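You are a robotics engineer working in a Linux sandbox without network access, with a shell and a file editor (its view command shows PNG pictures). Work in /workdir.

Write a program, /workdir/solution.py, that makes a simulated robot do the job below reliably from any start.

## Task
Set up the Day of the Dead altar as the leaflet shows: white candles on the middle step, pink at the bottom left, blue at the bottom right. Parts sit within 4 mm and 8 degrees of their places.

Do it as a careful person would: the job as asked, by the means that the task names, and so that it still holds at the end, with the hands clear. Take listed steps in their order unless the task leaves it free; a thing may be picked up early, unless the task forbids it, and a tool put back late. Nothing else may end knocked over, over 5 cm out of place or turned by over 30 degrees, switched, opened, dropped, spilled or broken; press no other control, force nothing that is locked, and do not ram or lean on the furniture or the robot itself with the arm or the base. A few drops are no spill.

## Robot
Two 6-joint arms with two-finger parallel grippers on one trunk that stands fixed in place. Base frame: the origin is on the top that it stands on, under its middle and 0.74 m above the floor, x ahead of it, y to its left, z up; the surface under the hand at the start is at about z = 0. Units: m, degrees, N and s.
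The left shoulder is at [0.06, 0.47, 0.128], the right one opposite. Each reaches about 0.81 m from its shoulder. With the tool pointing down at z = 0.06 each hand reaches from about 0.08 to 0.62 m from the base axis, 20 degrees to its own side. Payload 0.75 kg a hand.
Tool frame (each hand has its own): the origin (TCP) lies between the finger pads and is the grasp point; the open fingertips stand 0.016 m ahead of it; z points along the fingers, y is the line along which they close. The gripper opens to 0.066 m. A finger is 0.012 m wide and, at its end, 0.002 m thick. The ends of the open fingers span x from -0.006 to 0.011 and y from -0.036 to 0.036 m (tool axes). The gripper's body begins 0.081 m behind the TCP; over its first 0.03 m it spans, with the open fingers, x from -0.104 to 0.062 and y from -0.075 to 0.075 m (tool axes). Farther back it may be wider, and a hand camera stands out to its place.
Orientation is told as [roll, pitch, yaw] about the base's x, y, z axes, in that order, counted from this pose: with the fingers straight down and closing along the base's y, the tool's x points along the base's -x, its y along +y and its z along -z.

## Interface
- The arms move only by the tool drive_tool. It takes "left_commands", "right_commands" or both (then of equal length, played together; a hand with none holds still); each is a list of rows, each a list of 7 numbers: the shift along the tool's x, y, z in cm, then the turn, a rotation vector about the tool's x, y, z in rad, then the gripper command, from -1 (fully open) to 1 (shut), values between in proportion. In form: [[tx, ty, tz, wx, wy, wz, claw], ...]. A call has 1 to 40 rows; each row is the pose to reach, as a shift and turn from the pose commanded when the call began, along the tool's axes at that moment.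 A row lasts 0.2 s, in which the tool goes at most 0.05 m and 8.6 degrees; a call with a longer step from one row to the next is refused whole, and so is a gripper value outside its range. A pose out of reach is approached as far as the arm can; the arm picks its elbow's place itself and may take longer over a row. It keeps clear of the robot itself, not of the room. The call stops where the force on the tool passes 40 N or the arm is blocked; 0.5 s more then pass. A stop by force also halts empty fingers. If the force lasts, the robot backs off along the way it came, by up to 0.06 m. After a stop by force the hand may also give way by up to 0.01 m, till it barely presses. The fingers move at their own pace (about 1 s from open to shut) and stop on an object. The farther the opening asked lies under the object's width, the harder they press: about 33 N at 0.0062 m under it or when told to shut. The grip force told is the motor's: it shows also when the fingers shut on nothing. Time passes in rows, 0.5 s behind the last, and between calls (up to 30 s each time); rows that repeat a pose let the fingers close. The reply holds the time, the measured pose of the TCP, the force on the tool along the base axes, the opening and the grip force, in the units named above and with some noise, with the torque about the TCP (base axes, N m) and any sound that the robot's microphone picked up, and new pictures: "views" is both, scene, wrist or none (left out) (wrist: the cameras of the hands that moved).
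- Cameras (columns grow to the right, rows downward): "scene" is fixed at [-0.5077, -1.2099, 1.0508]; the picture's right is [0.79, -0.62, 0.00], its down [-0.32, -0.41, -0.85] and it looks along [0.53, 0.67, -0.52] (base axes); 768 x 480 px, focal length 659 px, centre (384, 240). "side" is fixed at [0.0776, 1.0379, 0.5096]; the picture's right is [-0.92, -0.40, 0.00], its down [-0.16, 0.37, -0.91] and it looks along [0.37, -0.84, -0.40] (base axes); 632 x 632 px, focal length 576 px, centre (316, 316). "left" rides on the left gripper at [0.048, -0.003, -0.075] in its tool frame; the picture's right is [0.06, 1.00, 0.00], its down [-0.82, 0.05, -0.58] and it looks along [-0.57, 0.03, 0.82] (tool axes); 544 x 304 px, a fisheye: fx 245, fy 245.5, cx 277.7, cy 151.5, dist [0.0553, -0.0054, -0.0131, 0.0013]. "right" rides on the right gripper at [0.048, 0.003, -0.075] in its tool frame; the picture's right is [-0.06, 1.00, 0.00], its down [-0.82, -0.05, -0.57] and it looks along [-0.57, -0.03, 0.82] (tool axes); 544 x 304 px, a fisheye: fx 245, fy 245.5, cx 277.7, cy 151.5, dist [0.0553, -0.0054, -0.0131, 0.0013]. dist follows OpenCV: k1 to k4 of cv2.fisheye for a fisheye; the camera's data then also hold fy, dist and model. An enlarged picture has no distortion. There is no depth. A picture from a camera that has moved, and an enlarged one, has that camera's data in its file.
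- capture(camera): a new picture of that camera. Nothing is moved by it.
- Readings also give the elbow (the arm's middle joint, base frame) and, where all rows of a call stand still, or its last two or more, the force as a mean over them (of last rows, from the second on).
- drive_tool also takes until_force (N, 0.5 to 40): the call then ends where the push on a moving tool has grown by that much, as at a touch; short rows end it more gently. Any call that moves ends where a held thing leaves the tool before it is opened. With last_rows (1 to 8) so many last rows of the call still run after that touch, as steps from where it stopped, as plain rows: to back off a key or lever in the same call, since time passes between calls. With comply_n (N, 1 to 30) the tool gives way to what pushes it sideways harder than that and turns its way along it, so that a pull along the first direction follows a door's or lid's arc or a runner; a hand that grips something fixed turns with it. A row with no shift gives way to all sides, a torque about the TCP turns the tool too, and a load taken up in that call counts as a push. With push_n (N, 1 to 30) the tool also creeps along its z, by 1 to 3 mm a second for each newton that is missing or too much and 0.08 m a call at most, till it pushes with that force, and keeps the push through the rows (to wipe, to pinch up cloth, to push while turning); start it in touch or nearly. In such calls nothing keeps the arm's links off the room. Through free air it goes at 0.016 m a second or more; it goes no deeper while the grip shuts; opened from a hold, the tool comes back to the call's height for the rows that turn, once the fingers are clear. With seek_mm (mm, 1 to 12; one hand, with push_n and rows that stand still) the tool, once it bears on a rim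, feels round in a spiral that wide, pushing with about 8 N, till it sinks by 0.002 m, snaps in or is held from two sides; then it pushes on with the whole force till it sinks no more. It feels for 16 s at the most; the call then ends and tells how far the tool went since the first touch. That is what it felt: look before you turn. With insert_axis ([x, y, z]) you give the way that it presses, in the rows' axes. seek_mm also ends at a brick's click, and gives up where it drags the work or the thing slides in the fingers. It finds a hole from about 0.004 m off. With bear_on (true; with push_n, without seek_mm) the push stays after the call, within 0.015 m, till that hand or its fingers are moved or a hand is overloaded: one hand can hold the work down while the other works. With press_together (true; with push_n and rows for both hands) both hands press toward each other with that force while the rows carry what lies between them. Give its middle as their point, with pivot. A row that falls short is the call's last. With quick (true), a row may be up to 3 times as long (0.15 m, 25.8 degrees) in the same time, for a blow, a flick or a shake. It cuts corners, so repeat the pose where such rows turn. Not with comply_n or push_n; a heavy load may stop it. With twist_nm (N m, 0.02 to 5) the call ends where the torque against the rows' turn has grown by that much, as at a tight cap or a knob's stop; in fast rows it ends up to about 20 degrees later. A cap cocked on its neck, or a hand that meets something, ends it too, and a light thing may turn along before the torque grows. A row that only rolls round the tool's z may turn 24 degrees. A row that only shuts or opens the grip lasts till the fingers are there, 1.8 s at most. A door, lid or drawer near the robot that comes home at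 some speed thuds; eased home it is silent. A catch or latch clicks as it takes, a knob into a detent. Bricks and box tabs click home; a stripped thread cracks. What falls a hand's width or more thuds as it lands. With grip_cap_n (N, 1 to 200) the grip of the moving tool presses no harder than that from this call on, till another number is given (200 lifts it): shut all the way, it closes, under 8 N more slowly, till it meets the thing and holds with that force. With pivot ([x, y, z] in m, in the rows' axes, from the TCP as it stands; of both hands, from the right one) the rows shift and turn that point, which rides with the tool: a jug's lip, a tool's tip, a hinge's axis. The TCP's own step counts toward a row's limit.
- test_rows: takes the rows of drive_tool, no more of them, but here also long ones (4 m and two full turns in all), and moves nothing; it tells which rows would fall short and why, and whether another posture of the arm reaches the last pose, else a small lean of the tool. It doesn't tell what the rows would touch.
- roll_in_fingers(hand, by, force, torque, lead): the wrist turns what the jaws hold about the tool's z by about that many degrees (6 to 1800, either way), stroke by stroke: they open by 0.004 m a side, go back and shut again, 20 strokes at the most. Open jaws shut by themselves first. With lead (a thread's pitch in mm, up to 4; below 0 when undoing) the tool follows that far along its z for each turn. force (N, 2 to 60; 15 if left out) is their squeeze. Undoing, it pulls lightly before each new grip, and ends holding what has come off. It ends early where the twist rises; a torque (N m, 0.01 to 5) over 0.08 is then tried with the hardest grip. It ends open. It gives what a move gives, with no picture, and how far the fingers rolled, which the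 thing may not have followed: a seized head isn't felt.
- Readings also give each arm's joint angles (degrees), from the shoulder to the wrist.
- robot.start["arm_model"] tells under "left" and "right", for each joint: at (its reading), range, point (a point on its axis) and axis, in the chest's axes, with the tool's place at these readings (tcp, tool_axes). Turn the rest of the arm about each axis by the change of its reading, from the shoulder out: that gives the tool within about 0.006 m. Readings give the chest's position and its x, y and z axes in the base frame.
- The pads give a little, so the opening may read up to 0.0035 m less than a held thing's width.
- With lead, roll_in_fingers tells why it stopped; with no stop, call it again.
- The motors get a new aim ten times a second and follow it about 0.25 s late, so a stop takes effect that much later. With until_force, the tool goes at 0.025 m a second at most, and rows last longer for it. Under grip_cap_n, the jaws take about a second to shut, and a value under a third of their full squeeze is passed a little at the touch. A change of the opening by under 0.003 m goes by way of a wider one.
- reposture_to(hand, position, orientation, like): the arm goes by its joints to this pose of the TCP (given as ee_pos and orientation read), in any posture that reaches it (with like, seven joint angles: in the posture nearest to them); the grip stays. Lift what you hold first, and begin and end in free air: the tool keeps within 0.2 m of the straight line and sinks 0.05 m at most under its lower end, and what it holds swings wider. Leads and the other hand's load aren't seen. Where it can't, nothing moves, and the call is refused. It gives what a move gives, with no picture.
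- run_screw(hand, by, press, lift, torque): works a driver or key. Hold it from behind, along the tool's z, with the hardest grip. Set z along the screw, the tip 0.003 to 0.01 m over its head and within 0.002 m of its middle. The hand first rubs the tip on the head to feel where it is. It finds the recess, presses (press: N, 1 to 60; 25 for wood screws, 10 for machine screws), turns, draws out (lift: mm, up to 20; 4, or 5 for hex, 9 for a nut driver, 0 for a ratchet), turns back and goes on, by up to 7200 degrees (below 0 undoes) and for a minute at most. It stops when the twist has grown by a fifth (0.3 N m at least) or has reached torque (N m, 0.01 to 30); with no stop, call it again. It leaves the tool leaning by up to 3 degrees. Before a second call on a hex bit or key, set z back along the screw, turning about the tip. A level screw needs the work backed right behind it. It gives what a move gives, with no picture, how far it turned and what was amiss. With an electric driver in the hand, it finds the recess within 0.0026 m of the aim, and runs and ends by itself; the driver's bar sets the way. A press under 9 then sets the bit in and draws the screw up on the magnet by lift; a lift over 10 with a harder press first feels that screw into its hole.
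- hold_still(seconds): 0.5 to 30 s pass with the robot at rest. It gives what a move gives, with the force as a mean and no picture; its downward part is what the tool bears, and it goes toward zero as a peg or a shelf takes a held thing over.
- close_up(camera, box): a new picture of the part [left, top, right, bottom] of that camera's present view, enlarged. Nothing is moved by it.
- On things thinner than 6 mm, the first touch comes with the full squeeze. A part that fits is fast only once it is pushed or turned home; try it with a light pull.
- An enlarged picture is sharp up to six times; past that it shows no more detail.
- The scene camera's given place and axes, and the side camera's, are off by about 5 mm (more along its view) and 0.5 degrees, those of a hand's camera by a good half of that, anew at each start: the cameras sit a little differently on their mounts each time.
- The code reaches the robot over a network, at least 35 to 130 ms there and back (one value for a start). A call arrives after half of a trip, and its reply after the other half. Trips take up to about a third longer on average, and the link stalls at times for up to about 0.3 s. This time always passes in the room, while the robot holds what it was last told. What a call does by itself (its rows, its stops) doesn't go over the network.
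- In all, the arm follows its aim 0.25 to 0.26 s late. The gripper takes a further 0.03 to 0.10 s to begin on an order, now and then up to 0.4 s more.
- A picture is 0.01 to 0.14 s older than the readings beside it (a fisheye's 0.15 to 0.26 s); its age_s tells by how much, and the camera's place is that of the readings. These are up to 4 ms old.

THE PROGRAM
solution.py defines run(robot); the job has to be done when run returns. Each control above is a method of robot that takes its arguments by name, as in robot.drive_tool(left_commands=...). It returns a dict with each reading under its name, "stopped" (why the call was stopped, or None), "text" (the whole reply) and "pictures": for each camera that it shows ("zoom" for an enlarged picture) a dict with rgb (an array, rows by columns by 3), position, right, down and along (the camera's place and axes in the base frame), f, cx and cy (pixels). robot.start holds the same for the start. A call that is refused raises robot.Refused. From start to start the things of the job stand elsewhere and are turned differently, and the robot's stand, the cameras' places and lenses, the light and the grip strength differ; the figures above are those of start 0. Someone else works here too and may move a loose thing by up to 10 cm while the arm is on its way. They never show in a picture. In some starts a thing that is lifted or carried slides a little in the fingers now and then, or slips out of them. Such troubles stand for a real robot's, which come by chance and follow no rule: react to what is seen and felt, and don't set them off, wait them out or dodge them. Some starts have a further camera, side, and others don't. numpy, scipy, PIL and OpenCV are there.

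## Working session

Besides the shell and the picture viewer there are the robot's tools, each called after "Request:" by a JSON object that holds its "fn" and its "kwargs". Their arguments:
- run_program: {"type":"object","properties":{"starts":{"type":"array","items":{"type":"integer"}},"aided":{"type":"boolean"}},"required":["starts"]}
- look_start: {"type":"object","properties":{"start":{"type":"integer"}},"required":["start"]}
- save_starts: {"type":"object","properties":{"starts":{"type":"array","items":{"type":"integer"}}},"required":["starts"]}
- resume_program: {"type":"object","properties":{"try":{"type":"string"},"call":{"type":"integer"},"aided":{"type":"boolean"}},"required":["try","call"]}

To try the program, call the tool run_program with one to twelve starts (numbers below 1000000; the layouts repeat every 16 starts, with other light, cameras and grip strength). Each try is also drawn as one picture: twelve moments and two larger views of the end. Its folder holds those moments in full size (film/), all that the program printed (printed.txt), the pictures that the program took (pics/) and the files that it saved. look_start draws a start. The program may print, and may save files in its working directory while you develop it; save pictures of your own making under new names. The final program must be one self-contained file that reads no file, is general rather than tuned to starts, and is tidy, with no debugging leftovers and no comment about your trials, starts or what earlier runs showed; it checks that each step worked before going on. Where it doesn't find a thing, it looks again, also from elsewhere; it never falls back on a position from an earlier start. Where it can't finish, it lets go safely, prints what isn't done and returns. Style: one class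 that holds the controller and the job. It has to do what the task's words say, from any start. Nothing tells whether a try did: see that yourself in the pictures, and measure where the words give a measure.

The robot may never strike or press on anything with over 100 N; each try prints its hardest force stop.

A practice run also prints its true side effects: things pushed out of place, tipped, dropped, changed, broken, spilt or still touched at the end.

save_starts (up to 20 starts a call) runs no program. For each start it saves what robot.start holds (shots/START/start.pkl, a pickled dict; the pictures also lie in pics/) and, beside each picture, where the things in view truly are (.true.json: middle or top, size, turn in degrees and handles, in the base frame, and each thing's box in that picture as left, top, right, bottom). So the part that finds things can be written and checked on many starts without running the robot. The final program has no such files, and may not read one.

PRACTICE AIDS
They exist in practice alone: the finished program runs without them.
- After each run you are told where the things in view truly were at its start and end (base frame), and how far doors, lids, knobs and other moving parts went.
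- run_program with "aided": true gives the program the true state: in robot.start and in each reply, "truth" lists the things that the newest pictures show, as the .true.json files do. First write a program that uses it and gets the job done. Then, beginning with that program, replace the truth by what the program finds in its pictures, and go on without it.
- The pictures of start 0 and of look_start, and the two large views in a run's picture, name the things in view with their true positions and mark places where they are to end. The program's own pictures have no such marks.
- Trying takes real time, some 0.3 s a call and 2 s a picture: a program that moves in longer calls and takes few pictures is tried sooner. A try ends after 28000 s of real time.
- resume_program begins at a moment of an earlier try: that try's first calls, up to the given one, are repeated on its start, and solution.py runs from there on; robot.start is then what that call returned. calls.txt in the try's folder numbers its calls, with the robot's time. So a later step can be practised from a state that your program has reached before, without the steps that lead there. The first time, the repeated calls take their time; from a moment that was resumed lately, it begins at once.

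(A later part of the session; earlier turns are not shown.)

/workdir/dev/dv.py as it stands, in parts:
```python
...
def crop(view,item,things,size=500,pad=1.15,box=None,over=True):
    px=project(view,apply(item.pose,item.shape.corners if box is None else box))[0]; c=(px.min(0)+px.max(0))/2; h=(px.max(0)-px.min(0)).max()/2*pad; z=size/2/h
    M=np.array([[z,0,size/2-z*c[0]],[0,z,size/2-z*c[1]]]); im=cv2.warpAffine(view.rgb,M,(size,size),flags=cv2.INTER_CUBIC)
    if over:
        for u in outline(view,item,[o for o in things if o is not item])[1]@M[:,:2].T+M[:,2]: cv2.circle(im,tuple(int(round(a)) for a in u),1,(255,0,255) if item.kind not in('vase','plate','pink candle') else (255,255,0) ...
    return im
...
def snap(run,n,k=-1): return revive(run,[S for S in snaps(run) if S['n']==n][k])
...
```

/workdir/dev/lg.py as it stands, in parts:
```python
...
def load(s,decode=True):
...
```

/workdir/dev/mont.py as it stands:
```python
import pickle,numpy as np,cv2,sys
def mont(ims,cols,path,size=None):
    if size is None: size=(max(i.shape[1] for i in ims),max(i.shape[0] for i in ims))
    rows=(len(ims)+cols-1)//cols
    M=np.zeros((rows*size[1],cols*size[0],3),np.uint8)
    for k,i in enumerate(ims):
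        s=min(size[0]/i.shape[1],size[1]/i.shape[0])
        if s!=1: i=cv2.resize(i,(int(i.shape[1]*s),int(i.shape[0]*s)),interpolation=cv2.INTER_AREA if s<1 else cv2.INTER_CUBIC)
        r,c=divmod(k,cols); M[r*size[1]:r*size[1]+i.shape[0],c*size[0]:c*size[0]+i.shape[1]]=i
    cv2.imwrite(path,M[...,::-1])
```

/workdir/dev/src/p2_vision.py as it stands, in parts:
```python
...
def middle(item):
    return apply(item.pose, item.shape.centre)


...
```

```bash
cd /workdir/dev; cat src/p4_seeing.py; cat dv.py; cat lg.py; cat sn.py
```

```text
    # -------------------------------------------------------------- seeing

    def aim_view(self, view):
        """Sets a view's camera pose, and the robot that it may show, by what is known of the arms."""
        view.pose, view.robot, view.depths = self.cameras[view.camera].pose, self.stand(), {}
        for arm, (reading, width) in zip(self.arms, view.readings):
            links = self.links(arm, reading + arm.offsets, width)
            if arm.name == view.camera:
                view.pose = links.pop(2).pose @ arm.mount
            view.robot += links

    def picture(self, camera, window):
        """An enlarged view of a part of a camera's picture, given in shares of its size."""
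        size = self.cameras[camera].lens["rgb"].shape[1::-1]
        shot = self.robot.close_up(camera=camera, box=np.multiply(window, size * 2).round().astype(int).tolist())
        return self.make_view(camera, shot["pictures"]["zoom"])

    def make_view(self, camera, shot):
        view = Record(camera=camera, rgb=cv2.GaussianBlur(np.asarray(shot["rgb"], "u1"), (0, 0), .6), focal=shot["f"],
                      centre=np.array([shot["cx"], shot["cy"]]) - .5,
                      readings=[(arm.reading, arm.width) for arm in self.arms])
        view.n = getattr(self.robot, "n", 0)  #D
        self.aim_view(view)
        self.balance(view)
        return view

    def balance(self, view):
        """Finds what white looks like in a view, from the altar and the table top."""
        pixels = lattice(view, 14)
        logs, directions = log_colour(sample(view.rgb, pixels)).reshape(-1, 3), rays(view, pixels.reshape(-1, 2))
        eye, camera = view.pose[:3, 3], self.cameras[view.camera]
        depth = cast(self.things + view.robot, eye, directions)[0]
        spots = floor_spots(view, directions)
        if self.altar is None:
            logs = logs[np.isinf(depth) & (np.abs(spots[:, :2] - MIDDLE) < 260).all(1)]
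            logs = logs[logs.sum(1).argsort()]
            camera.white = np.median(logs[-len(logs) // 6:], 0)
        else:
            table = np.isinf(depth) & self.on_table(spots, 20)
            treads = np.isfinite(depth) & (cast([self.altar], eye, directions)[0] == depth)
            treads[treads] = np.isin((eye[2] + directions[treads, 2] * depth[treads]).round(1), np.array(STEPS)[:, 2])
            whites = np.vstack([logs[table] @ TONES - PALETTE[0][1:4], logs[treads] @ TONES])
            whites = whites[(np.abs(whites - camera.white @ TONES)[:, 1:] < .18).all(1)]
            if len(whites) > 40:
                camera.white = np.median(whites, 0) @ inv(TONES)
        view.white = camera.white.astype("f4")

    def register(self, view, rough=False):
        """Corrects a view's pose by the altar in it, and learns from that where its camera and arm truly are."""
        altar, others = thing("altar", self.altar.pose), self.others(self.altar)
        if len(outline(view, altar, others)[0]) < 40:
            return False
        if rough:
            altar.pose = search([view], altar, scatter(altar, 96, 8, range(-12, 13, 3)), 7)
            fit([view], altar, others, (30, 30, 30, 8, 8, 8), (14, 9, 6))
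        if self.floor:
            quality, covariance = fit([view], altar, others, (12, 12, 12, 2, 2, 2), (4, 2, 1), view.pose)
        else:
            quality, covariance = fit([view], altar, others, (1.5, 1.5, 1.5, .3, .3, .3), (2.5, 1), view.pose)
        self.log("   register", view.camera, quality, untwist(inv(view.pose) @ self.altar.pose @ inv(altar.pose) @ view.pose) / [1, 1, 1, DEG, DEG, DEG])  #D
        if not quality > .55:
            return False
        seen = inv(view.pose) @ altar.pose
        for arm, (reading, _) in zip(self.arms, view.readings):
            if arm.name == view.camera:
                arm.sightings.append((reading, seen, np.linalg.cholesky(inv(covariance + np.diag(ARM_SCATTER ** 2))).T))
                self.calibrate(arm)
                self.aim_view(view)
        self.cameras[view.camera].pose = view.pose = self.altar.pose @ inv(seen)
        return True

    def calibrate(self, arm):
        """Fits an arm's joint offsets, its base and its camera's mount to all its sightings of the altar."""
        readings, seen, weights = map(np.array, zip(*arm.sightings))

        def misfit(scaled):
            errors = scaled * ARM_DOUBT
            arm.offsets, arm.base = errors[:6], arm.shoulder @ twist(errors[6:12])
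            arm.mount = arm.given_mount @ twist(errors[12:])
            misses = untwist(seen @ inv(self.altar.pose) @ arm.base @ forward(readings + arm.offsets) @ arm.mount)
            return np.r_[dot(weights, misses[:, None]).ravel(), scaled]

        arm.errors = least_squares(misfit, arm.errors, loss="soft_l1", f_scale=2, max_nfev=30).x
        misfit(arm.errors)

    def recentre(self):
        """Moves the altar so that the calibrated shoulders lie where they belong."""
        left, right = (arm.base[:2, 3] for arm in self.arms)
        drift = shift(*(left + right) / 2) @ turn("z", np.arctan2(*(left - right) * (-1, 1))) @ shift(-60)
        self.altar.pose = inv(drift) @ self.altar.pose
        for arm in self.arms:
            self.calibrate(arm)

    def others(self, *items):
        return [other for other in self.things if not any(other is item for item in items)]

    def find_table(self, views):
        """Finds the table top's outline."""
        places = area((-400, -1000), (1100, 1000), 8)
        top = votes(views, self.things, np.dstack([places, np.zeros(places.shape[:2])]), TABLE) > .5
        top = cv2.morphologyEx(np.uint8(top), cv2.MORPH_OPEN, np.ones((5, 5))) > 0
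        centre, size, angle = cv2.minAreaRect(places[top].astype("f4"))
        self.table = Record(pose=shift(*centre) @ turn("z", angle * DEG), half=np.divide(size, 2))

    def on_table(self, points, margin):
        return (np.abs(apply(inv(self.table.pose), points)[..., :2]) < self.table.half - margin).all(-1)

    def find_leaflet(self, views):
        """Finds the leaflet's stand by its outline against the table."""
        masked, poses = [], []
        for view in views:
            directions = rays(view, lattice(view, 8).reshape(-1, 2))
            depth = depth_map(view, self.things)
            bare = self.on_table(floor_spots(view, directions), 20).reshape(depth.shape) & (depth > 9000)
            bare = cv2.resize(cv2.erode(np.uint8(bare), None), view.rgb.shape[1::-1])
            masked.append(Record(**{**vars(view), "rgb": view.rgb * bare[..., None]}))
        for y in (-420, 0, 420):
            item = thing("leaflet", shift(560, y))
            for reach, step, yaws in ((240, 15, range(-16, 17, 4)), (16, 4, range(-3, 4))):
                item.pose = search(self.best_views(masked, item, 7), item, scatter(item, reach, step, yaws), step)
            poses.append(item.pose)
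        return self.confirm("leaflet", 1, views, poses)

    def supports(self):
        return [item for item in self.things if item.kind in ("altar", "block", "rack")]

    @staticmethod
    def leeway(item, reach):
        """By how much a resting thing may differ from its supposed pose."""
        return (reach, reach, 1.5, .5, .5, 10) if item.pose[2, 2] > .99 else (reach, reach, 10, 12, 12, 12)

    def guesses(self, kind, count, views, low, high, ways):
        """Poses in a part of the table at which the views' colours suggest a thing of a kind."""
        form = SHAPES[kind]
        step = np.clip(form.radius / 25, 3.5, 8)
        places = area(low, high, step)
        heights = ground(self.supports(), places)
        alike = [item for item in self.things if item.shape.pieces[-1].colour == form.pieces[-1].colour]
        taken = ground(alike + self.named("leaflet") + self.stand()[1:], places) > heights
        poses = []
        for rest in ways:
            standing = abs(rest[2, 2]) > .99
            turns = 1 if standing and kind in ROUND else int(np.pi * form.radius / step)
            scores, yaws = sweep(views, form, rest, self.things, places, heights, around(turns))
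            scores[taken | ~self.on_table(np.dstack([places, heights]), 0)] = 0
            if standing:
                scores[cv2.morphologyEx(heights, cv2.MORPH_GRADIENT, np.ones((5, 5))) > 5] = 0
            for _ in range(count):
                best = np.unravel_index(scores.argmax(), scores.shape)
                if scores[best] > .13:
                    poses.append(shift(*places[best], heights[best]) @ turn("z", yaws[best]) @ rest)
                scores[norm(places - places[best], axis=2) < max(30, form.radius * .7)] = 0
        return poses

    def confirm(self, kind, count, views, poses):
        """Fits a kind of thing from each of the poses, and adds those that the views bear out best, count at most."""
        tried, found = [], []
        for pose in poses:
            item = thing(kind, pose)
            chosen = self.best_views(views, item)
            if abs(pose[2, 2]) < .99:
                for size in (1, .5):
                    item.pose = search(chosen, item, jiggle(item, np.multiply((7, 7, 10, 15, 15, 15), size), shift(*middle(item))), 5 * size)
            elif kind in ("block", "rack"):
                item.pose = search(chosen, item, scatter(item, 36, 4, range(-12, 13, 3)), 4)
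            quality = fit(chosen, item, self.things, self.leeway(item, 10), (10, 6, 3, 1.5))[0]
            item.quality = credit(chosen, item, self.things, quality)
            tried.append(item)
        self.info = sorted([np.nan_to_num(item.quality) for item in tried])[::-1]  #D
        self.log("  seek", kind, count, np.array(self.info)[:8])  #D
        tried = [item for item in tried if item.quality > .35]
        for item in sorted(tried, key=lambda item: -item.quality - .1 * (item.pose[2, 2] > .99)):
            if len(found) < count and all(norm(middle(item) - middle(other)) > 25 for other in found + self.named(kind)):
                found.append(item)
        self.things += found
        return found

    def named(self, kind):
        return [item for item in self.things if item.kind == kind]

    def seek(self, kind, count, views, low=(-130, -700), high=(800, 780), anyhow=False):
        """Looks for things of a kind in a part of the table: as they are laid out, or in any way they may have come to lie."""
        if kind == "leaflet":
            return self.find_leaflet(views)
        holder, holes = HOLES.get(family(kind), (None, ()))
        poses = [item.pose @ turn("z", yaw) @ shift(*hole, 6) for item in self.named(holder) for hole in holes
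                 for yaw in (0, np.pi)]
        poses += [task.goal for task in self.tasks if anyhow and task.kind == kind]
        ways = rests(kind) if anyhow and family(kind) in GRASPS else rests(kind)[:holder is None]
        return self.confirm(kind, count, views, poses + self.guesses(kind, 2 * count + 3, views, low, high, ways))

    def best_views(self, views, item, count=5):
        """The views that show most of a thing."""
        points, worth = apply(item.pose, item.shape.skin[::len(item.shape.skin) // 40]), []
        for view in views:
            pixels, ahead = project(view, points)
            distance = norm(points - view.pose[:3, 3], axis=1)
            nearest = sample(depth_map(view, self.others(item)), (pixels[None] - 3.5) / 8)[0]
            worth.append(((framed(view, pixels) & (ahead > 15) & (nearest > distance - 5)) / distance).sum())
        return [views[index] for index in np.argsort(worth)[-count:] if worth[index]]

import glob,time,sys,os
os.environ.setdefault('OMP_NUM_THREADS','1'); os.environ.setdefault('OPENBLAS_NUM_THREADS','1')
_src=''.join(open(f).read() for f in sorted(glob.glob('/workdir/dev/src/p*.py')))
_fn='/tmp/cur%d.py'%os.getpid(); open(_fn,'w').write(_src)
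exec(compile(_src,_fn,'exec'))
import pickle
import lg
from mont import mont
np.set_printoptions(precision=2,suppress=True,linewidth=220)
cv2.setNumThreads(1)
TRUTH=pickle.load(open('/workdir/dev/truth.pkl','rb'))
def draw(view,things,only=None,z=1):
    im=cv2.resize(view.rgb,None,fx=z,fy=z,interpolation=cv2.INTER_CUBIC)
    for t in only or things:
        for u in (outline(view,t,[o for o in things if o is not t])[1]+.5)*z: im[int(u[1]),int(u[0])]=(255,0,0) if t.kind not in('vase','plate') else (255,255,0)
    return im
def frames_of(s):
    L=lg.load(s); A=AltarSetter(Record(Refused=KeyError,start=L[0][2])); out=[]
    for n,kw,r in L[1:]:
        if 'left_ee_pos' in r: last=r
        if n in('close_up','capture'): out.append((kw['camera'],list(r['pictures'].values())[0],last))
    return A,out
def cal(s):
    pose,arms,cams,V=pickle.load(open(f'/tmp/cal{s}.pkl','rb'))
    A=AltarSetter(Record(Refused=KeyError,start=pickle.load(open(f'/workdir/shots/{int(s)%16}/start.pkl','rb'))))
    for a,b in zip(A.arms,arms): vars(a).update(vars(b))
    for k in cams: vars(A.cameras[k]).update(vars(cams[k]))
    A.altar=thing('altar',pose); A.things=[A.altar]
    for v in V.values(): A.aim_view(v); A.balance(v)
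    A.views=[V[i] for i in sorted(V)]
    return A
NM={'wooden cross':'cross','clay candlestick':'candlestick','altar candle':'candle','bud vase':'vase','paper marigold':'marigold','cane arch':'arch','vine ring':'ring','gourd bowl':'bowl','clay saucer':'plate'}
def world(s):
    A=cal(s); A.find_table(A.views); A.things+=[thing(k,p) for k,p in pickle.load(open(f'/tmp/things{s}.pkl','rb'))[1:]]
    return A
def label(v,things,robot,A,D):
    px=lattice(v,4); d=rays(v,px.reshape(-1,2)); e=v.pose[:3,3]; lab=np.where(A.on_table(floor_spots(v,d),20),0,999); dep=np.full(len(d),np.inf); names={0:('table',0)}
    for i,t in enumerate(things+robot):
        z,c=cast([t],e,d); m=z<dep; dep[m]=z[m]; lab[m]=(i+1)*20+c[m]
        if t.kind not in('link','finger','mast','pedestal'):
            for k in set(c[m]): names[(i+1)*20+k]=(t.kind,int(k))
    lab=lab.reshape(px.shape[:2]).astype('f4'); ok=cv2.morphologyEx(lab,cv2.MORPH_GRADIENT,cv2.getStructuringElement(cv2.MORPH_CROSS,(3,3)))==0
    T=(log_colour(sample(v.rgb,px))-v.white)@TONES
    for k,n in names.items():
        x=T[ok&(lab==k)]; D.setdefault(n,[]).append(x[np.random.permutation(len(x))[:150]])
def gmm(x,k):
    x=x[np.random.permutation(len(x))[:8000]]; o=np.array_split(x[x[:,0].argsort()],k); m=np.array([np.median(a,0) for a in o]); s=np.array([a.std(0) for a in o]); w=np.ones(k)/k
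    for _ in range(40):
        d=(((x[:,None]-m)/s)**2).sum(2); p=w*(1+d/8)**-5.5/s.prod(1); r=p/(p.sum(1,keepdims=True)+.5); u=r*11/(8+d); w=r.sum(0)/r.sum()
        m=u.T@x/u.sum(0)[:,None]; s=np.sqrt((u[...,None]*(x[:,None]-m)**2).sum(0)/r.sum(0)[:,None])
    return ' | '.join('%.2f %s %s'%a for a in zip(w,m,s))
def show_colours(D):
    ims=[]
    for n,x in sorted(D.items(),key=lambda a:a[0][1]):
        x=np.vstack(x)
        if len(x)<30: continue
        print(n,len(x),gmm(x,2)); im=np.full((200,400,3),255,'u1'); im[100]=200; im[:,100]=200; im[:,200]=0; im[:,300]=200; im[-1]=0; im[:,-1]=0
        c=np.clip(np.exp(x@inv(TONES)+5.4)-10,0,255)
        im[np.clip(100-x[:,2]*80,0,199).astype(int),np.clip(100+x[:,1]*100,0,199).astype(int)]=c
        im[np.clip(20-x[:,0]*60,0,199).astype(int),np.clip(300+(x[:,2] if n[1] in(1,2,5,6,7) else x[:,1])*100,200,399).astype(int)]=c
        cv2.putText(im,str(n),(2,12),0,.45,(0,0,0)); ims.append(im)
    mont(ims,4,'/tmp/a.png')
def crop(view,item,things,size=500,pad=1.15,box=None,over=True):
    px=project(view,apply(item.pose,item.shape.corners if box is None else box))[0]; c=(px.min(0)+px.max(0))/2; h=(px.max(0)-px.min(0)).max()/2*pad; z=size/2/h
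    M=np.array([[z,0,size/2-z*c[0]],[0,z,size/2-z*c[1]]]); im=cv2.warpAffine(view.rgb,M,(size,size),flags=cv2.INTER_CUBIC)
    if over:
        for u in outline(view,item,[o for o in things if o is not item])[1]@M[:,:2].T+M[:,2]: cv2.circle(im,tuple(int(round(a)) for a in u),1,(255,0,255) if item.kind not in('vase','plate','pink candle') else (255,255,0),-1)
    return im
def true_things(s):
    out=[]
    for t in TRUTH[int(s)%16]:
        k=NM[t['name']]; out.append((k,np.array(t['centre'])*1000))
    return out
def at(A,c,r=70,n=3,size=400):
    it=thing('x',shift(*c),shape(solid(ball(0,r),WHITE))); ims=[]
    for v in A.best_views(A.views,thing('x',shift(*c),SHAPES['vase']))[::-1][:n]:
        px=project(v,apply(it.pose,it.shape.corners))[0]; c0=(px.min(0)+px.max(0))/2; h=(px.max(0)-px.min(0)).max()/2; z=size/2/h
        M=np.array([[z,0,size/2-z*c0[0]],[0,z,size/2-z*c0[1]]]); im=cv2.warpAffine(v.rgb,M,(size,size),flags=cv2.INTER_CUBIC)
        for t in A.things:
            for u in outline(v,t,A.others(t))[1]@M[:,:2].T+M[:,2]: cv2.circle(im,tuple(int(round(a)) for a in u),1,(255,0,255),-1)
        ims.append(im)
    return ims+[np.zeros((size,size,3),'u1')]*(n-len(ims))
class _U(pickle.Unpickler):
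    def persistent_load(self,k): return SHAPES[k]
def snaps(run):
    f=open(lg.path(run)+'/snap.pkl','rb'); S=[]
    while True:
        try: S.append(_U(f).load())
        except EOFError: return S
_logs={}
def revive(run,S):
    if run not in _logs: _logs.clear(); _logs[run]=lg.load(run,False)
    L=_logs[run]; A=AltarSetter(Record(Refused=KeyError,start=pickle.load(open('/workdir/shots/0/start.pkl','rb'))))
    for a,b in zip(A.arms,S['arms']): vars(a).update(b)
    A.things,A.altar,A.table,A.floor=S['things'],S['altar'],S['table'],0
    for v in S['views']:
        v.rgb=cv2.GaussianBlur(cv2.imdecode(list(L[v.n][2]['pictures'].values())[0]['rgb'],1),(0,0),.6); p=v.pose; A.aim_view(v); v.pose=p
    return A,S['views'],S['part']
def snap(run,n,k=-1): return revive(run,[S for S in snaps(run) if S['n']==n][k])
PAINT=np.array([(0,110,110),(255,255,255),(220,200,170),(60,60,60),(200,80,40),(220,190,60),(150,110,70),(255,140,0),(0,190,0),(120,140,40),(255,80,170),(40,100,255),(150,50,200),(200,200,200),(30,30,30)])
def classes(v):
    P=np.stack([share(v,v.rgb,c)*(1 if c not in(WAX,WHITE) else .8) for c in range(15)],-1)
    im=PAINT[P.argmax(2)].astype('u1'); im[P.max(2)<.3]=(255,0,0); return im
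def survey(run):
    L=lg.load(run,False); st=sorted(glob.glob(lg.path(run)+'/state*.pkl'),key=lambda p:int(p.split('state')[-1][:-4]))[0]; N=int(st.split('state')[-1][:-4])
    A=AltarSetter.__new__(AltarSetter); vars(A).update(_U(open(st,'rb')).load()); A.robot=Record(); A.views=[]; A.found=A.things; A.things=[A.altar]; A.table=Record(pose=shift(*MIDDLE), half=np.array([380, 580]))
    for n,kw,r in L[1:N+1]:
        if 'left_ee_pos' in r: A.read(r)
        if n=='close_up':
            p=r['pictures']['zoom']; A.views.append(A.make_view(kw['camera'],dict(p,rgb=cv2.imdecode(p['rgb'],1))))
    return A
def state(run,n):
    st=max((int(p.split('state')[-1][:-4]),p) for p in glob.glob(lg.path(run)+'/state*.pkl') if int(p.split('state')[-1][:-4])<=n)[1]
    A=AltarSetter(Record(Refused=KeyError,start=pickle.load(open('/workdir/shots/0/start.pkl','rb')))); vars(A).update(_U(open(st,'rb')).load()); A.robot=Record(note=lambda A,*a:print(*a)); return A
def explain(A,arm,part,tools,opening,rise,n=3):
    T=tools.reshape(-1,4,4); J=A.reach(arm,A.stages(part,T,rise))[0]; ob=A.obstacles(ignored=[part])
    sp=np.minimum(J-JOINT_LOW,JOINT_HIGH-J)/DEG; ok=sp.min((0,2))>-3; T,J,sp=T[ok],J[:,ok],sp[:,ok]
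    if not len(T): return print(arm.name,'unreachable')
    C=np.array([A.clearance(arm,j,ob,hand_beads(opening),ROOMY,close=True) for j in J])
    for i in np.argsort(-np.minimum(sp.min((0,2)),C.min(0)))[:n]: print(arm.name,opening,'at',T[i,:3,3].round(),'z',T[i,:3,2],'y',T[i,:3,1],'spare',sp[:,i].min(0).round(),'clear',C[:,i].round())
import pickle,cv2,glob,numpy as np
from mont import mont
def path(s):
    return s if '/' in str(s) else sorted(glob.glob(f'/workdir/runs/*_start{s}'))[-1] if '_' not in str(s) else '/workdir/runs/'+s.replace('_','_start')
def load(s,decode=True):
    L=[]; f=open(path(s)+'/log.pkl','rb')
    while True:
        try: e=pickle.load(f)
        except Exception: break
        if decode:
            for p in (e[2].get('pictures') or {}).values(): p['rgb']=cv2.imdecode(p['rgb'],1)
        L.append(e)
    return L
def pics(L): return [(i,kw['camera'],list(r['pictures'].values())[0]) for i,(n,kw,r) in enumerate(L) if n in('close_up','capture') and 'pictures' in r]
from dv import *
ims=[]
for a in sys.argv[1:]:
    run,n,*m=a.split(':'); A,V,p=snap(run,int(n))
    ims+=[draw(v,A.things) if m or p is None else crop(v,p,A.things,400,1.6) for v in V]
mont(ims,min(4,len(ims)),'/tmp/a.png',(440,440))
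```

```bash
cd /workdir/dev; awk '$1>=60 && $1<=92' ../runs/016_start45/notes.txt | cut -c1-330 | head -40; echo ------; awk '$1>=170 && $1<=184' ../runs/016_start32/notes.txt | cut -c1-300 | head -30; grep -n -A22 'TROUBLE' ../runs/016_start32/notes.txt | head -40 | cut -c1-160
```

```text
61 184   presence ('plate', 0.97) ('marigold', 0.81) ('candlestick', 0.92)
61 184   before grasp 0.99 [-0.08 -0.12 -0.46] [ 0.19  0.14 -0.  ] [0.99] plate
61 184    credit 0.99 plate
62 188   at grasp [-0.15  1.59 -0.03 -0.13 -0.13 -0.02]
63 190   width 1.80 4
67 207    register left 0.88 [ 0.28  0.31  0.26 -0.03 -0.04 -0.06]
68 207    register right 0.85 [-0.23 -0.08  0.37  0.02 -0.03  0.02]
68 207   measure 0.88 [ 0.39  0.05  0.64 -0.58 -0.39  0.52] [0.88]
69 210    land [ 0.43 -2.05] [-5.1]
70 211    land [-0.19 -1.89] [-4.25]
71 212    land [-0.51 -1.45] [-3.88]
72 213    land [-0.62 -1.4 ] [-3.98]
73 214    land [-0.61 -1.15] [-3.88]
74 215    land [0.   0.69] [-2.85]
75 216    land [0.   0.79] [-2.85]
76 217    land [-0.19  0.44] [-3.23]
77 219   dipped -2.53 [0.02 0.53 0.47]
80 225    register left 0.94 [ 0.48  0.5  -0.21  0.04  0.02 -0.06]
81 225    register right 0.88 [-0.19 -0.27  0.32  0.02  0.04  0.01]
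81 225   placed 0.90 [ 0.36  0.49 -0.02] [-0.04 -0.15  0.08] [0.9] plate
81 225    credit 0.90 plate
81 225 back candlestick [565.93 146.1   22.42] -14.16 -19.50
81 225 move candlestick left -21.22 [565.93 146.1   22.42] to [ 200. -140.    0.] tilt 30.00 open 46
84 244 TROUBLE RuntimeError('the left arm stopped: it did not follow') 
86 251 CHECKPOINT
86 251 move arch left -15.76 [525.62 472.3  115.64] to [490.54 122.83  58.  ] tilt 35.53 open 27
89 259 TROUBLE RuntimeError('the left arm stopped: it did not follow') 
91 261 CHECKPOINT
91 261 move arch left -12.97 [525.62 472.3  115.64] to [490.54 122.83  58.  ] tilt 35.53 open 27
------
170 441   lowered [1.13 0.28 0.25]
174 446   placed 0.62 [ 0.66 -0.08  0.18] [ 0.11 -0.41  0.01] [0.62 0.6  0.64 0.61] marigold
174 446    credit 0.62 marigold
174 446 CHECKPOINT
174 446 move marigold right -42.11 [662.67 -40.91  13.26] to [120.    46.82   4.6 ] tilt 120.00 open 17
177 458   presence ('marigold', 0.89)
177 458   before grasp 0.84 [ 1.09 -0.24  0.77] [-0.02  3.   -0.48] [0.77 0.84 0.86 0.85] marigold
177 458    credit 0.84 marigold
178 462   at grasp [-7.5   5.36 -7.5  -0.38 -0.59 -0.03]
179 464   width 7.00 9
180 464 TROUBLE Refused('row 11 steps farther than a row can; nothing moved') Traceback (most recent call last):
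183 473    register left 0.65 [ 0.04  0.45  0.28 -0.01  0.02  0.04]
157:180 464 TROUBLE Refused('row 11 steps farther than a row can; nothing moved') Traceback (most recent call last):
158-  File "solution.py", line 1563, in attempt
159-    action(*arguments)
160-    ~~~~~~^^^^^^^^^^^^
161-  File "solution.py", line 1552, in advance
162-    self.park(plan.part, task)
163-    ~~~~~~~~~^^^^^^^^^^^^^^^^^
164-  File "solution.py", line 1385, in park
165-    self.move(*max(options, key=lambda option: option[0])[1:])
166-    ~~~~~~~~~^^^^^^^^^^^^^^^^^^^^^^^^^^^^^^^^^^^^^^^^^^^^^^^^^
167-  File "solution.py", line 1348, in move
168-    self.pick_up(plan)
169-    ~~~~~~~~~~~~^^^^^^
170-  File "solution.py", line 1287, in pick_up
171-    self.glide(arm, *self.stages(part, self.tool(arm), RISE)[5:], pace=7)
172-    ~~~~~~~~~~^^^^^^^^^^^^^^^^^^^^^^^^^^^^^^^^^^^^^^^^^^^^^^^^^^^^^^^^^^^
173-  File "solution.py", line 852, in glide
174-    self.follow(arm, np.clip(self.reach(arm, np.array(poses[1:]))[0], JOINT_LOW, JOINT_HIGH))
175-    ~~~~~~~~~~~^^^^^^^^^^^^^^^^^^^^^^^^^^^^^^^^^^^^^^^^^^^^^^^^^^^^^^^^^^^^^^^^^^^^^^^^^^^^^^
176-  File "solution.py", line 823, in follow
177-    self.drive(arm, commands + commands[-1:] * rest)
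178-    ~~~~~~~~~~^^^^^^^^^^^^^^^^^^^^^^^^^^^^^^^^^^^^^^
179-  File "solution.py", line 802, in drive
--
194:189 490 TROUBLE Refused('row 1 steps farther than a row can; nothing moved') Traceback (most recent call last):
195-  File "solution.py", line 1563, in attempt
196-    action(*arguments)
197-    ~~~~~~^^^^^^^^^^^^
198-  File "solution.py", line 1530, in advance
199-    return self.set_aside(arm)
200-           ~~~~~~~~~~~~~~^^^^^
201-  File "solution.py", line 1556, in set_aside
202-    if not any(self.deliver(arm, stop) for stop in self.parkings(arm.held)):
203-           ~~~^^^^^^^^^^^^^^^^^^^^^^^^^^^^^^^^^^^^^^^^^^^^^^^^^^^^^^^^^^^^^
204-  File "solution.py", line 1556, in <genexpr>
205-    if not any(self.deliver(arm, stop) for stop in self.parkings(arm.held)):
206-               ~~~~~~~~~~~~^^^^^^^^^^^
207-  File "solution.py", line 1357, in deliver
208-    self.put_down(arm, task, tool)
209-    ~~~~~~~~~~~~~^^^^^^^^^^^^^^^^^
```

```bash
cd /workdir/dev; cat > /tmp/q.py <<'E'
import lg,numpy as np
np.set_printoptions(precision=2,suppress=True,linewidth=200)
L=lg.load('016_45',False)
for i in range(82,92):
    n,kw,r=L[i]; print(i,n,{k:(np.array(v).shape,np.array(v)[-1]) if 'comm' in k else v for k,v in kw.items()}); print('   ',r.get('text','').split('time:')[0][:400],r.get('left_joint angles'),r.get('left_ee_pos'),r.get('right_ee_pos'),r.get('refused'))
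L=lg.load('016_32',False)
for i in range(175,182):
    n,kw,r=L[i]; print(i,n,{k:(np.array(v).shape,np.array(v)[-1]) if 'comm' in k else v for k,v in kw.items()}); print('   ',r.get('text','').split('time:')[0][:400],r.get('right_joint angles'),r.get('right_ee_pos'),r.get('right_orientation'),r.get('refused'))
print(np.array(L[180][1]['right_commands']))
for run,i in (('016_34',503),('016_41',270)):
  L=lg.load(run,False)
  for i in range(i-2,i+1):
    n,kw,r=L[i]; print(i,n,{k:(np.array(v).shape,np.array(v)[-1]) if 'comm' in k else v for k,v in kw.items()}); print('   ',r.get('text','').split('time:')[0][:400],r.get('left_joint angles'),r.get('right_joint angles'),r.get('left_ee_pos'),r.get('right_ee_pos'),r.get('refused'))
E
PYTHONPATH=. python /tmp/q.py
```

```text
Traceback (most recent call last):
  File "/tmp/q.py", line 1, in <module>
    import lg,numpy as np
  File "/workdir/dev/lg.py", line 1, in <module>
    import pickle,cv2,glob,numpy as np
ModuleNotFoundError: No module named 'cv2'
```

```bash
cd /workdir/dev; python - < /tmp/q.py
```

```text
82 drive_tool {'right_commands': ((11, 7), array([17.12, 13.51, -3.11, -0.4 , -0.14,  0.45, -1.  ]))}
     [110.2, 18.2, 0.0, 105.0, -26.8, 93.8, -142.2] [0.0432, 0.1644, 0.0884] [0.2978, -0.2382, 0.1943] None
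83 drive_tool {'left_commands': ((40, 7), array([-25.07, -40.82, -20.63,   1.61,  -0.11,   2.07,  -0.39]))}
     [30.3, -54.3, 0.0, 88.6, 17.2, 67.8, -39.9] [0.1611, 0.3478, 0.5621] [0.2971, -0.2387, 0.1933] None
84 reposture_to {'hand': 'left', 'position': [0.16218908797834594, 0.3471535054963934, 0.5622470995241581], 'orientation': [68.41715915306976, -58.28256137779088, -117.9340100494835]}
     [30.4, -54.3, 0.0, 88.6, 16.9, 67.9, -39.5] [0.1609, 0.3483, 0.562] [0.297, -0.2388, 0.1932] None
85 drive_tool {'left_commands': ((40, 7), array([ 21.8 ,   5.92, -11.17,  -0.98,   1.14,  -1.05,  -0.39]))}
     [128.9, -55.6, 0.0, 89.9, 65.8, 125.9, -97.6] [-0.0197, 0.6062, 0.4604] [0.297, -0.2391, 0.1926] None
86 reposture_to {'hand': 'left', 'position': [-0.020081297995062215, 0.605726762473741, 0.4620731915417085], 'orientation': [41.420727645450505, -26.499815724080573, 73.0794306927175]}
     [129.1, -55.6, 0.0, 89.9, 65.7, 125.9, -97.5] [-0.0192, 0.6062, 0.4602] [0.297, -0.2391, 0.1926] None
87 drive_tool {'right_commands': ((15, 7), array([ -5.4 , -24.48,  -7.4 ,   0.65,   0.47,  -0.89,  -1.  ]))}
     [129.1, -55.5, 0.0, 89.8, 65.7, 125.9, -97.5] [-0.0192, 0.6063, 0.4604] [0.4598, -0.0555, 0.2735] None
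88 drive_tool {'left_commands': ((32, 7), array([  3.68, -50.79, -23.88,   1.2 ,  -1.69,   2.25,   0.18]))}
     [132.1, -56.2, 0.0, 89.8, 65.1, 125.8, -97.3] [-0.01, 0.6115, 0.459] [0.4599, -0.0554, 0.2736] None
89 reposture_to {'hand': 'left', 'position': [-0.010442865392240663, 0.6110127662639165, 0.4606930123017511], 'orientation': [41.304785826673786, -25.91215502435352, 70.88467567191873]}
     [131.8, -56.2, 0.0, 89.8, 65.2, 126.0, -97.2] [-0.0099, 0.6116, 0.4589] [0.46, -0.0553, 0.2737] None
90 drive_tool {'left_commands': ((20, 7), array([  6.93, -19.56, -17.45,   1.31,  -0.51,   0.98,   0.18]))}
     [136.0, -56.2, 0.0, 89.8, 63.9, 125.9, -96.3] [-0.0009, 0.6134, 0.4576] [0.46, -0.0551, 0.2738] None
91 reposture_to {'hand': 'left', 'position': [-0.0013626808916071128, 0.6129515661875847, 0.4592772177261568], 'orientation': [40.19078620534373, -26.305820830350545, 68.99205154635469]}
     [137.7, -56.2, 0.0, 89.8, 63.1, 125.2, -95.5] [0.0009, 0.613, 0.4576] [0.4601, -0.0551, 0.2737] None
175 drive_tool {'left_commands': ((16, 7), array([19.37, -1.67, -1.59,  0.46,  0.61,  0.91, -1.  ]))}
     [70.7, 39.2, 0.0, 65.4, -94.0, 40.2, 98.8] [0.405, 0.1252, 0.2171] [-23.0, -80.7, 53.3] None
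176 drive_tool {'right_commands': ((29, 7), array([ 14.74, -26.99,  12.69,   0.17,   0.59,   0.49,   0.48]))}
     [37.7, 49.4, 0.0, 51.5, -14.4, 32.7, 44.5] [0.6359, -0.0595, 0.0877] [25.2, -42.1, -7.9] None
177 close_up {'camera': 'right', 'box': [98, 0, 457, 152]}
    1.09 times; it has an f, cx and cy of its own None None None None
178 drive_tool {'right_commands': ((15, 7), array([ 1.59, -0.82,  6.15,  0.01,  0.04,  0.03,  0.48]))}
     [36.8, 68.3, 0.0, 23.9, -9.4, 43.2, 40.2] [0.6664, -0.0437, 0.0318] [24.6, -39.4, -8.1] None
179 drive_tool {'right_commands': ((7, 7), array([-0.5 ,  0.43, -0.58, -0.  , -0.01, -0.  ,  1.  ])), 'grip_cap_n': 25}
     [36.8, 68.3, 0.0, 24.0, -9.5, 43.2, 40.2] [0.6663, -0.0443, 0.0307] [24.4, -39.4, -8.0] None
180 drive_tool {'right_commands': ((16, 7), array([-3.53,  1.8 , -5.94, -0.  , -0.01,  0.  ,  1.  ]))}
     None None None row 11 steps farther than a row can; nothing moved
181 drive_tool {'left_commands': ((18, 7), array([ 13.9 ,  -6.19, -29.93,  -1.12,  -0.47,  -0.95,  -1.  ]))}
     [36.8, 68.3, 0.0, 24.1, -9.5, 43.2, 40.2] [0.6663, -0.0443, 0.0308] [24.4, -39.4, -8.0] None
[[-0.8   0.46 -0.72 -0.01 -0.01  0.    1.  ]
 [-1.24  0.68 -1.17 -0.01 -0.01  0.    1.  ]
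 [-1.62  0.85 -1.62 -0.01 -0.01  0.    1.  ]
 [-0.71  0.3  -1.17  0.01  0.02 -0.    1.  ]
 [ 0.84 -0.63 -0.36  0.04  0.06 -0.01  1.  ]
 [ 1.82 -1.34 -0.49  0.08  0.11 -0.01  1.  ]
 [ 2.18 -1.59 -0.55  0.09  0.13 -0.01  1.  ]
 [ 2.29 -1.67 -0.58  0.09  0.13 -0.01  1.  ]
 [ 2.35 -1.71 -0.59  0.1   0.14 -0.01  1.  ]
 [ 2.46 -1.64 -0.61  0.1   0.14 -0.02  1.  ]
 [-3.57  1.81 -4.64 -0.   -0.01  0.    1.  ]
 [-3.53  1.8  -5.28 -0.   -0.01  0.    1.  ]
 [-3.53  1.8  -5.72 -0.   -0.01  0.    1.  ]
 [-3.53  1.8  -5.94 -0.   -0.01  0.    1.  ]
 [-3.53  1.8  -5.94 -0.   -0.01  0.    1.  ]
 [-3.53  1.8  -5.94 -0.   -0.01  0.    1.  ]]
501 close_up {'camera': 'right', 'box': [152, 0, 403, 152]}
    1.76 times; it has an f, cx and cy of its own None None None None None
502 drive_tool {'right_commands': ((21, 7), array([ 32.94, -23.8 , -29.93,   0.33,   0.19,   1.33,  -1.  ]))}
     [58.6, 13.3, 0.0, 89.2, 7.3, 69.5, -119.8] [5.9, -45.3, 0.0, 88.2, -2.6, 100.4, 5.7] [0.2727, 0.0752, 0.1452] [0.2124, -0.4634, 0.441] None
503 reposture_to {'hand': 'right', 'position': [0.21206520031352874, -0.4634332951068223, 0.44326314059627614], 'orientation': [2.164751480810563, -37.187666377511135, -1.9389630733942242]}
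     [58.6, 13.3, 0.0, 89.2, 7.3, 69.6, -119.8] [5.9, -45.3, 0.0, 88.3, -2.7, 100.4, 5.8] [0.2728, 0.0751, 0.1455] [0.2124, -0.4634, 0.441] None
268 drive_tool {'left_commands': ((7, 7), array([ 0.34,  0.29, -1.58, -0.02,  0.03,  0.  , -0.4 ]))}
     [59.4, 45.6, 0.0, 43.2, -3.9, 82.9, -149.7] [25.2, 17.7, 0.0, 86.3, 53.3, 75.9, 6.5] [0.3697, -0.0262, 0.104] [0.4084, -0.1342, 0.1985] None
269 drive_tool {'left_commands': ((15, 7), array([-1.2 , -0.52, -3.52,  0.07, -0.12,  0.01, -0.4 ]))}
     [59.7, 50.3, 0.0, 26.3, -4.2, 101.9, -150.8] [25.2, 17.7, 0.0, 86.4, 53.3, 75.9, 6.5] [0.3578, -0.0114, 0.1444] [0.4083, -0.1342, 0.1988] None
270 reposture_to {'hand': 'left', 'position': [0.35820087143436596, -0.012085892630762146, 0.15881362339824606], 'orientation': [-1.9275285522441912, 4.799802381282605, 150.46162499072113]}
     [59.7, 50.5, 0.0, 26.1, -4.2, 101.8, -151.0] [25.2, 17.7, 0.0, 86.4, 53.3, 75.9, 6.5] [0.3581, -0.012, 0.1428] [0.4083, -0.1343, 0.1988] None
```

```bash
cd /workdir/dev; python - <<'E'
import pickle
s=pickle.load(open('/workdir/shots/0/start.pkl','rb'))
m=s['arm_model']['left']
for k,v in m.items():
    if isinstance(v,list) and isinstance(v[0],dict):
        for j in v: print(j.get('range'))
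    elif isinstance(v,dict): print(k,v.get('range'))
E
grep -v -E 'register|land|credit|presence|seek' ../runs/016_start38/notes.txt | awk '$1>=130 && $1<=340' | cut -c1-200 | head -110
```

```text
130 316   placed 0.82 [-0.24  0.06 -1.17] [ 0.02  0.04 -0.19] [0.82] arch
130 316 CHECKPOINT
130 316 move cross right -21.69 [ 443.37 -208.15   83.34] by the other hand
133 326   before grasp 0.89 [-0.6   0.25 -0.52] [-0.29  0.58 -0.14] [0.89] cross
134 330   at grasp [ 0.05 -1.05  0.34 -0.1   0.01 -0.04]
135 332   width 11.10 12
141 352   measure 0.92 [ 0.29  0.04 -0.68 -0.85 -0.18 -0.12] [0.92]
142 355   at grasp [-2.92 -0.63  1.13  0.04 -0.47 -0.06]
143 357   width 15.20 16
146 368 CHECKPOINT
146 368 deliver cross left [411.35 117.05  58.  ]
151 383   measure 0.85 [-0.83 -0.3   5.06  0.95 -3.47 -0.33] [0.74 0.85]
151 383 TROUBLE RuntimeError('the cross has turned in the fingers') 
152 388 CHECKPOINT
158 409   measure 0.94 [-0.15 -0.27  0.01 -0.32 -0.36  0.1 ] [0.94]
159 412   at grasp [ 0.53  2.09  1.56 -0.11  0.16 -0.23]
160 414   width 11.10 12
163 424 CHECKPOINT
163 424 TROUBLE RuntimeError('no place to put the cross down') 
163 424 CHECKPOINT
168 439   measure 0.92 [-0.55  0.09  1.1   0.39  0.08 -1.02] [0.92]
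169 442   at grasp [ 1.33  2.96  0.7  -0.29  0.45  0.08]
170 444   width 15.20 16
173 453 CHECKPOINT
173 453 deliver cross left [411.35 117.05  58.  ]
177 465   measure 0.76 [ 0.89  0.09  0.57 -2.33  0.22  0.93] [0.76 0.78 0.75 0.76]
187 479   dipped -9.16 [-0.62  0.28 26.84]
188 482   lowered [ 0.79 -0.08 -1.01]
192 488   placed 0.86 [-0.25  0.29  1.87] [-0.09 -0.23 -0.11] [0.86] cross
192 488 CHECKPOINT
192 488 move vase left -18.56 [280.45 487.37  26.37] to [403.99 187.12  91.  ] tilt 40.00 open 60
195 500   before grasp 0.98 [-0.03 -0.4   0.11] [ 0.01 -0.04 -0.01] [0.98] vase
196 504   at grasp [-2.27  0.73 -1.13 -0.09 -0.13 -0.08]
197 506   width 42.90 44
198 510    route left 36 4 [20.99 20.23]
202 522   measure 0.64 [ 9.84  0.08 -2.95 -1.43 -0.15  0.74] [0.26 0.42 0.64 0.67]
207 531   dipped -2.43 [ 0.77 -0.47  0.57]
211 536   placed 0.91 [-1.21 -0.21  1.62] [1.46 4.5  0.14] [0.91] vase
211 536 CHECKPOINT
211 536 move vase left -17.72 [352.37 349.49  29.47] to [402.7   47.13  91.  ] tilt 40.00 open 60
215 555   before grasp 0.98 [0.1  0.12 0.12] [ 0.05  0.   -0.16] [0.98] vase
216 559   at grasp [-1.49 -1.37 -0.16 -0.5  -0.26 -0.26]
217 561   width 42.90 44
220 569 TROUBLE RuntimeError('the left arm stopped: the vase slipped out') 
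230 606   recheck 0.98 [ 1.21 -0.01  0.25] [-0.03  0.07  0.53] [0.98] rack
230 606   recheck 0.74 [ 0.32 -0.16 -1.13] [-0.1   0.26 -1.73] [0.74 0.76 0.74 0.74] cross
230 606   recheck 0.91 [ 0.08  0.14 -0.31] [ 0.74  0.55 -0.14] [0.91] vase
230 606   recheck 0.73 [ 0.18 -0.45  0.06] [0.   0.01 0.55] [0.73 0.74 0.67 0.73] ring
230 606   recheck 0.76 [-0.05  0.1   0.06] [0.02 0.04 0.09] [0.76 0.76 0.76 0.76] candlestick
230 606   recheck 0.82 [-0.19 -0.08  0.19] [0.03 0.04 0.03] [0.82] candlestick
230 606 CHECKPOINT
230 606 TROUBLE RuntimeError('the vase is out of reach') 
238 639   recheck 0.93 [0.02 0.15 0.14] [ 0.04 -0.04  0.08] [0.93] rack
238 639   recheck 0.71 [ 0.03 -0.01 -0.11] [ 0.03  0.1  -0.02] [0.71 0.71 0.71 0.71] arch
238 639   recheck 0.74 [ 0.05  0.27 -0.64] [0.26 0.32 0.19] [0.74 0.77 0.75 0.77] cross
238 639   recheck 0.91 [-0.18  0.25  0.17] [-0.26 -0.01 -0.53] [0.91] vase
238 639   recheck 0.83 [-0.24 -0.18 -0.01] [-0.    0.   -0.34] [0.83] ring
238 639   recheck 0.72 [ 0.1   0.25 -0.01] [ 0.01 -0.01  0.05] [0.72 0.72 0.7  0.7 ] candlestick
238 639   recheck 0.79 [-0.3   0.04 -0.07] [ 0.04 -0.01 -0.01] [0.79 0.81 0.8  0.79] candlestick
238 639   recheck 0.72 [-0.23  0.08 -0.38] [0.12 0.59 0.43] [0.72 0.7  0.77 0.77] vase
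238 639 CHECKPOINT
238 639 TROUBLE RuntimeError('the vase is out of reach') 
246 668   recheck 0.97 [ 0.07 -0.16  0.07] [-0.06  0.02 -0.06] [0.97] rack
246 668   recheck 0.60 [ 0.25 -0.31  0.51] [-0.09 -0.12  0.09] [0.6 0.6 0.6 0.6] arch
246 668   recheck 0.86 [-0.07 -0.17  0.04] [-0.05 -0.28  1.27] [0.86] cross
246 668   recheck 0.89 [-0.02 -0.26  0.17] [-0.02  0.06 -0.04] [0.89] vase
246 668   recheck 0.75 [ 0.42 -0.43  0.07] [ 0.01 -0.   -0.72] [0.75 0.73 0.72 0.72] ring
246 668   recheck 0.81 [-0.04 -0.13 -0.11] [0.   0.07 0.06] [0.81] candlestick
246 668   recheck 0.84 [ 0.33 -0.06  0.01] [-0.    0.02  0.03] [0.84] candlestick
246 668   recheck 0.80 [ 0.08 -0.29  0.49] [-0.06 -0.41 -0.36] [0.8] vase
246 668 CHECKPOINT
246 668 TROUBLE RuntimeError('the vase is out of reach') 
256 700   recheck 0.96 [-0.2   0.49  0.08] [ 0.03 -0.03  0.02] [0.96] rack
256 700   recheck 0.64 [-0.4   0.19 -0.5 ] [ 0.13  0.12 -0.17] [0.64 0.64 0.64 0.65] arch
256 700   recheck 0.87 [-0.13 -0.27 -0.6 ] [-0.02 -0.11 -0.26] [0.87] cross
256 700   recheck 0.90 [ 0.11  0.01 -0.28] [ 0.18 -0.05 -0.23] [0.9] vase
256 700   recheck 0.69 [-0.19  0.72  0.02] [0.02 0.   0.42] [0.69 0.69 0.69 0.69] ring
256 700   recheck 0.69 [ 0.06 -0.12  0.03] [-0.03  0.02 -0.03] [0.69 0.69 0.68 0.68] candlestick
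256 700   recheck 0.77 [0.01 0.32 0.  ] [-0.02  0.    0.  ] [0.77 0.78 0.79 0.77] candlestick
256 700   recheck 0.76 [-0.34  0.36  0.13] [0.07 0.38 0.34] [0.76 0.76 0.76 0.77] vase
256 700 CHECKPOINT
256 700 move marigold left -19.93 [ 78.44 126.43  15.15] to [403.99 187.12 103.  ] tilt 70.00 open 25
259 714   before grasp 0.87 [ 0.24 -0.11  0.25] [ 0.02 -0.14  0.1 ] [0.87] marigold
260 718   at grasp [-0.86 -0.78  1.05 -0.4  -0.21 -0.2 ]
261 720   width 7.80 9
265 730   measure 0.68 [-2.68 -0.18  0.82 -0.04 -0.26  0.21] [0.68 0.68 0.7  0.69]
268 736   dipped -8.64 [-2.33  0.68 37.36]
269 740   lowered [ 2.36 -1.61  1.13]
273 745   placed 0.70 [ 4.87 -1.87  0.52] [4.21 5.3  6.08] [0.26 0.63 0.7  0.69] marigold
273 745 CHECKPOINT
273 745 move marigold left -25.83 [408.86 185.26 157.52] to [403.99 187.12 103.  ] tilt 70.00 open 25
276 752   before grasp 0.68 [-0.3  -0.21 -0.03] [-0.99  0.01  0.04] [0.68 0.69 0.57 0.58] marigold
277 756   at grasp [ 2.83 -1.1   0.3   0.09  0.58 -0.18]
278 758   width 7.80 9
282 764   measure 0.69 [-0.89 -0.15 -0.08  0.03  1.69 -0.14] [0.69 0.68 0.66 0.67]
284 770   dipped -10.84 [-3.38 -0.97 35.16]
285 773   lowered [ 2.01 -0.99  1.48]
289 779   placed 0.66 [ 4.4 -0.8  0.6] [ 0.5   4.62 -0.07] [0.44 0.66 0.68 0.69] marigold
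289 779 CHECKPOINT
289 779 move marigold left -23.68 [408.4  186.33 157.6 ] to [403.99 187.12 103.  ] tilt 60.00 open 25
292 787   before grasp 0.79 [ 7.91  0.04 -4.29] [0.55 2.22 4.91] [0.52 0.58 0.79 0.69] marigold
292 787   gone []
292 787 TROUBLE RuntimeError('things have been moved') 
302 817   recheck 0.73 [0.21 0.01 0.02] [ 0.03 -0.13  0.13] [0.73 0.73 0.73 0.74] arch
302 817   recheck 0.84 [0.01 0.07 0.85] [ 0.17  0.17 -0.25] [0.84] cross
302 817   recheck 0.75 [ 0.62 -0.17 -0.  ] [-1.6  -0.21  0.51] [0.75 0.76 0.76 0.75] vase
302 817   recheck 0.52 [-0.04  0.35  0.  ] [-0.    0.   -0.04] [0.52 0.53 0.54 0.52] ring
302 817   recheck 0.85 [-8.08 -0.09  3.31] [0.94 1.07 0.98] [0.56 0.85 0.85 0.83] marigold
302 817   recheck 0.88 [-0.13  0.26 -0.  ] [-0.01  0.01  0.01] [0.88] candlestick
302 817   recheck 0.67 [ 0.34 -0.3  -0.18] [-0.01 -0.14 -0.17] [0.67 0.66 0.65 0.62] vase
```

```bash
cd /workdir/dev; grep -v -E 'register|land|credit|presence|seek|recheck' ../runs/016_start38/notes.txt | awk '$1>=303 && $1<=345' | cut -c1-200 | head -30; python - <<'E'
from dv import *
A,V,p=snap('016_38',238)
print(p.kind,middle(p),p.pose[:3,2],[(t.kind,middle(t).round()) for t in A.things if norm(middle(t)-middle(p))<220])
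mont([crop(v,p,A.things,400,4) for v in V],3,'/tmp/a.png')
E
```

```text
305 833   before grasp 0.82 [-0.61  0.63  0.58] [-0.55 -0.39  0.18] [0.71 0.82 0.82 0.81] marigold
306 836   at grasp [ 3.32  1.    1.03  0.11  0.61 -0.25]
307 838   width 7.80 9
311 845   measure 0.79 [-1.53 -0.08  0.18  0.05  0.1  -0.08] [0.79 0.8  0.8  0.8 ]
314 852   dipped -10.14 [-3.4  -0.03 35.86]
315 855   lowered [ 1.57 -2.11  0.16]
319 861   placed 0.78 [-1.69 -0.08 -0.92] [-1.64 -2.37 -1.23] [0.71 0.78 0.76 0.76] marigold
319 861 CHECKPOINT
319 861 move ring left -28.42 [513.56 203.07   8.29] to [326.35 117.84  59.  ] tilt 10.00 open 28
323 878   before grasp 0.91 [-0.38 -1.13  0.02] [ 0.  -0.  -0.3] [0.91] ring
324 882   at grasp [ 0.98  0.89  1.07  0.06  0.11 -0.09]
325 884   width 10.70 12
326 888    route left 73 4 [17.12 17.11]
330 902   measure 0.82 [ 2.17  0.09 -1.42 -1.58  2.58  1.17] [0.7  0.82 0.83 0.81]
330 902 TROUBLE RuntimeError('the ring has turned in the fingers') 
339 936 CHECKPOINT
339 936 deliver ring left [ 80.  100.   -1.1]
344 952   measure 0.75 [-0.59 -0.02 -1.04  0.23 -0.86 -0.11] [0.75 0.8  0.75 0.78]
344 952 TROUBLE RuntimeError('the ring has turned in the fingers') 
345 958 CHECKPOINT
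345 958 TROUBLE RuntimeError('no place to put the ring down') 
345 958 CHECKPOINT
345 958 TROUBLE RuntimeError('no place to put the ring down') 
345 958 CHECKPOINT
345 958 TROUBLE RuntimeError('no place to put the ring down') 
345 958 CHECKPOINT
345 958 TROUBLE RuntimeError('no place to put the ring down') 
345 958 CHECKPOINT
345 958 TROUBLE RuntimeError('no place to put the ring down') 
345 958 CHECKPOINT
vase [407.76 308.19  23.03] [ 0.97 -0.23  0.11] [('altar', array([319., 118.,  47.])), ('rack', array([456., 463.,  21.])), ('vase', array([403., 187., 121.])), ('ring', array([513., 202.,   8.])), ('candlestick', array([275., 310.,  23.])), ('candlestick', array([272., 414.,  23.])), ('vase', array([408., 308.,  23.]))]
```

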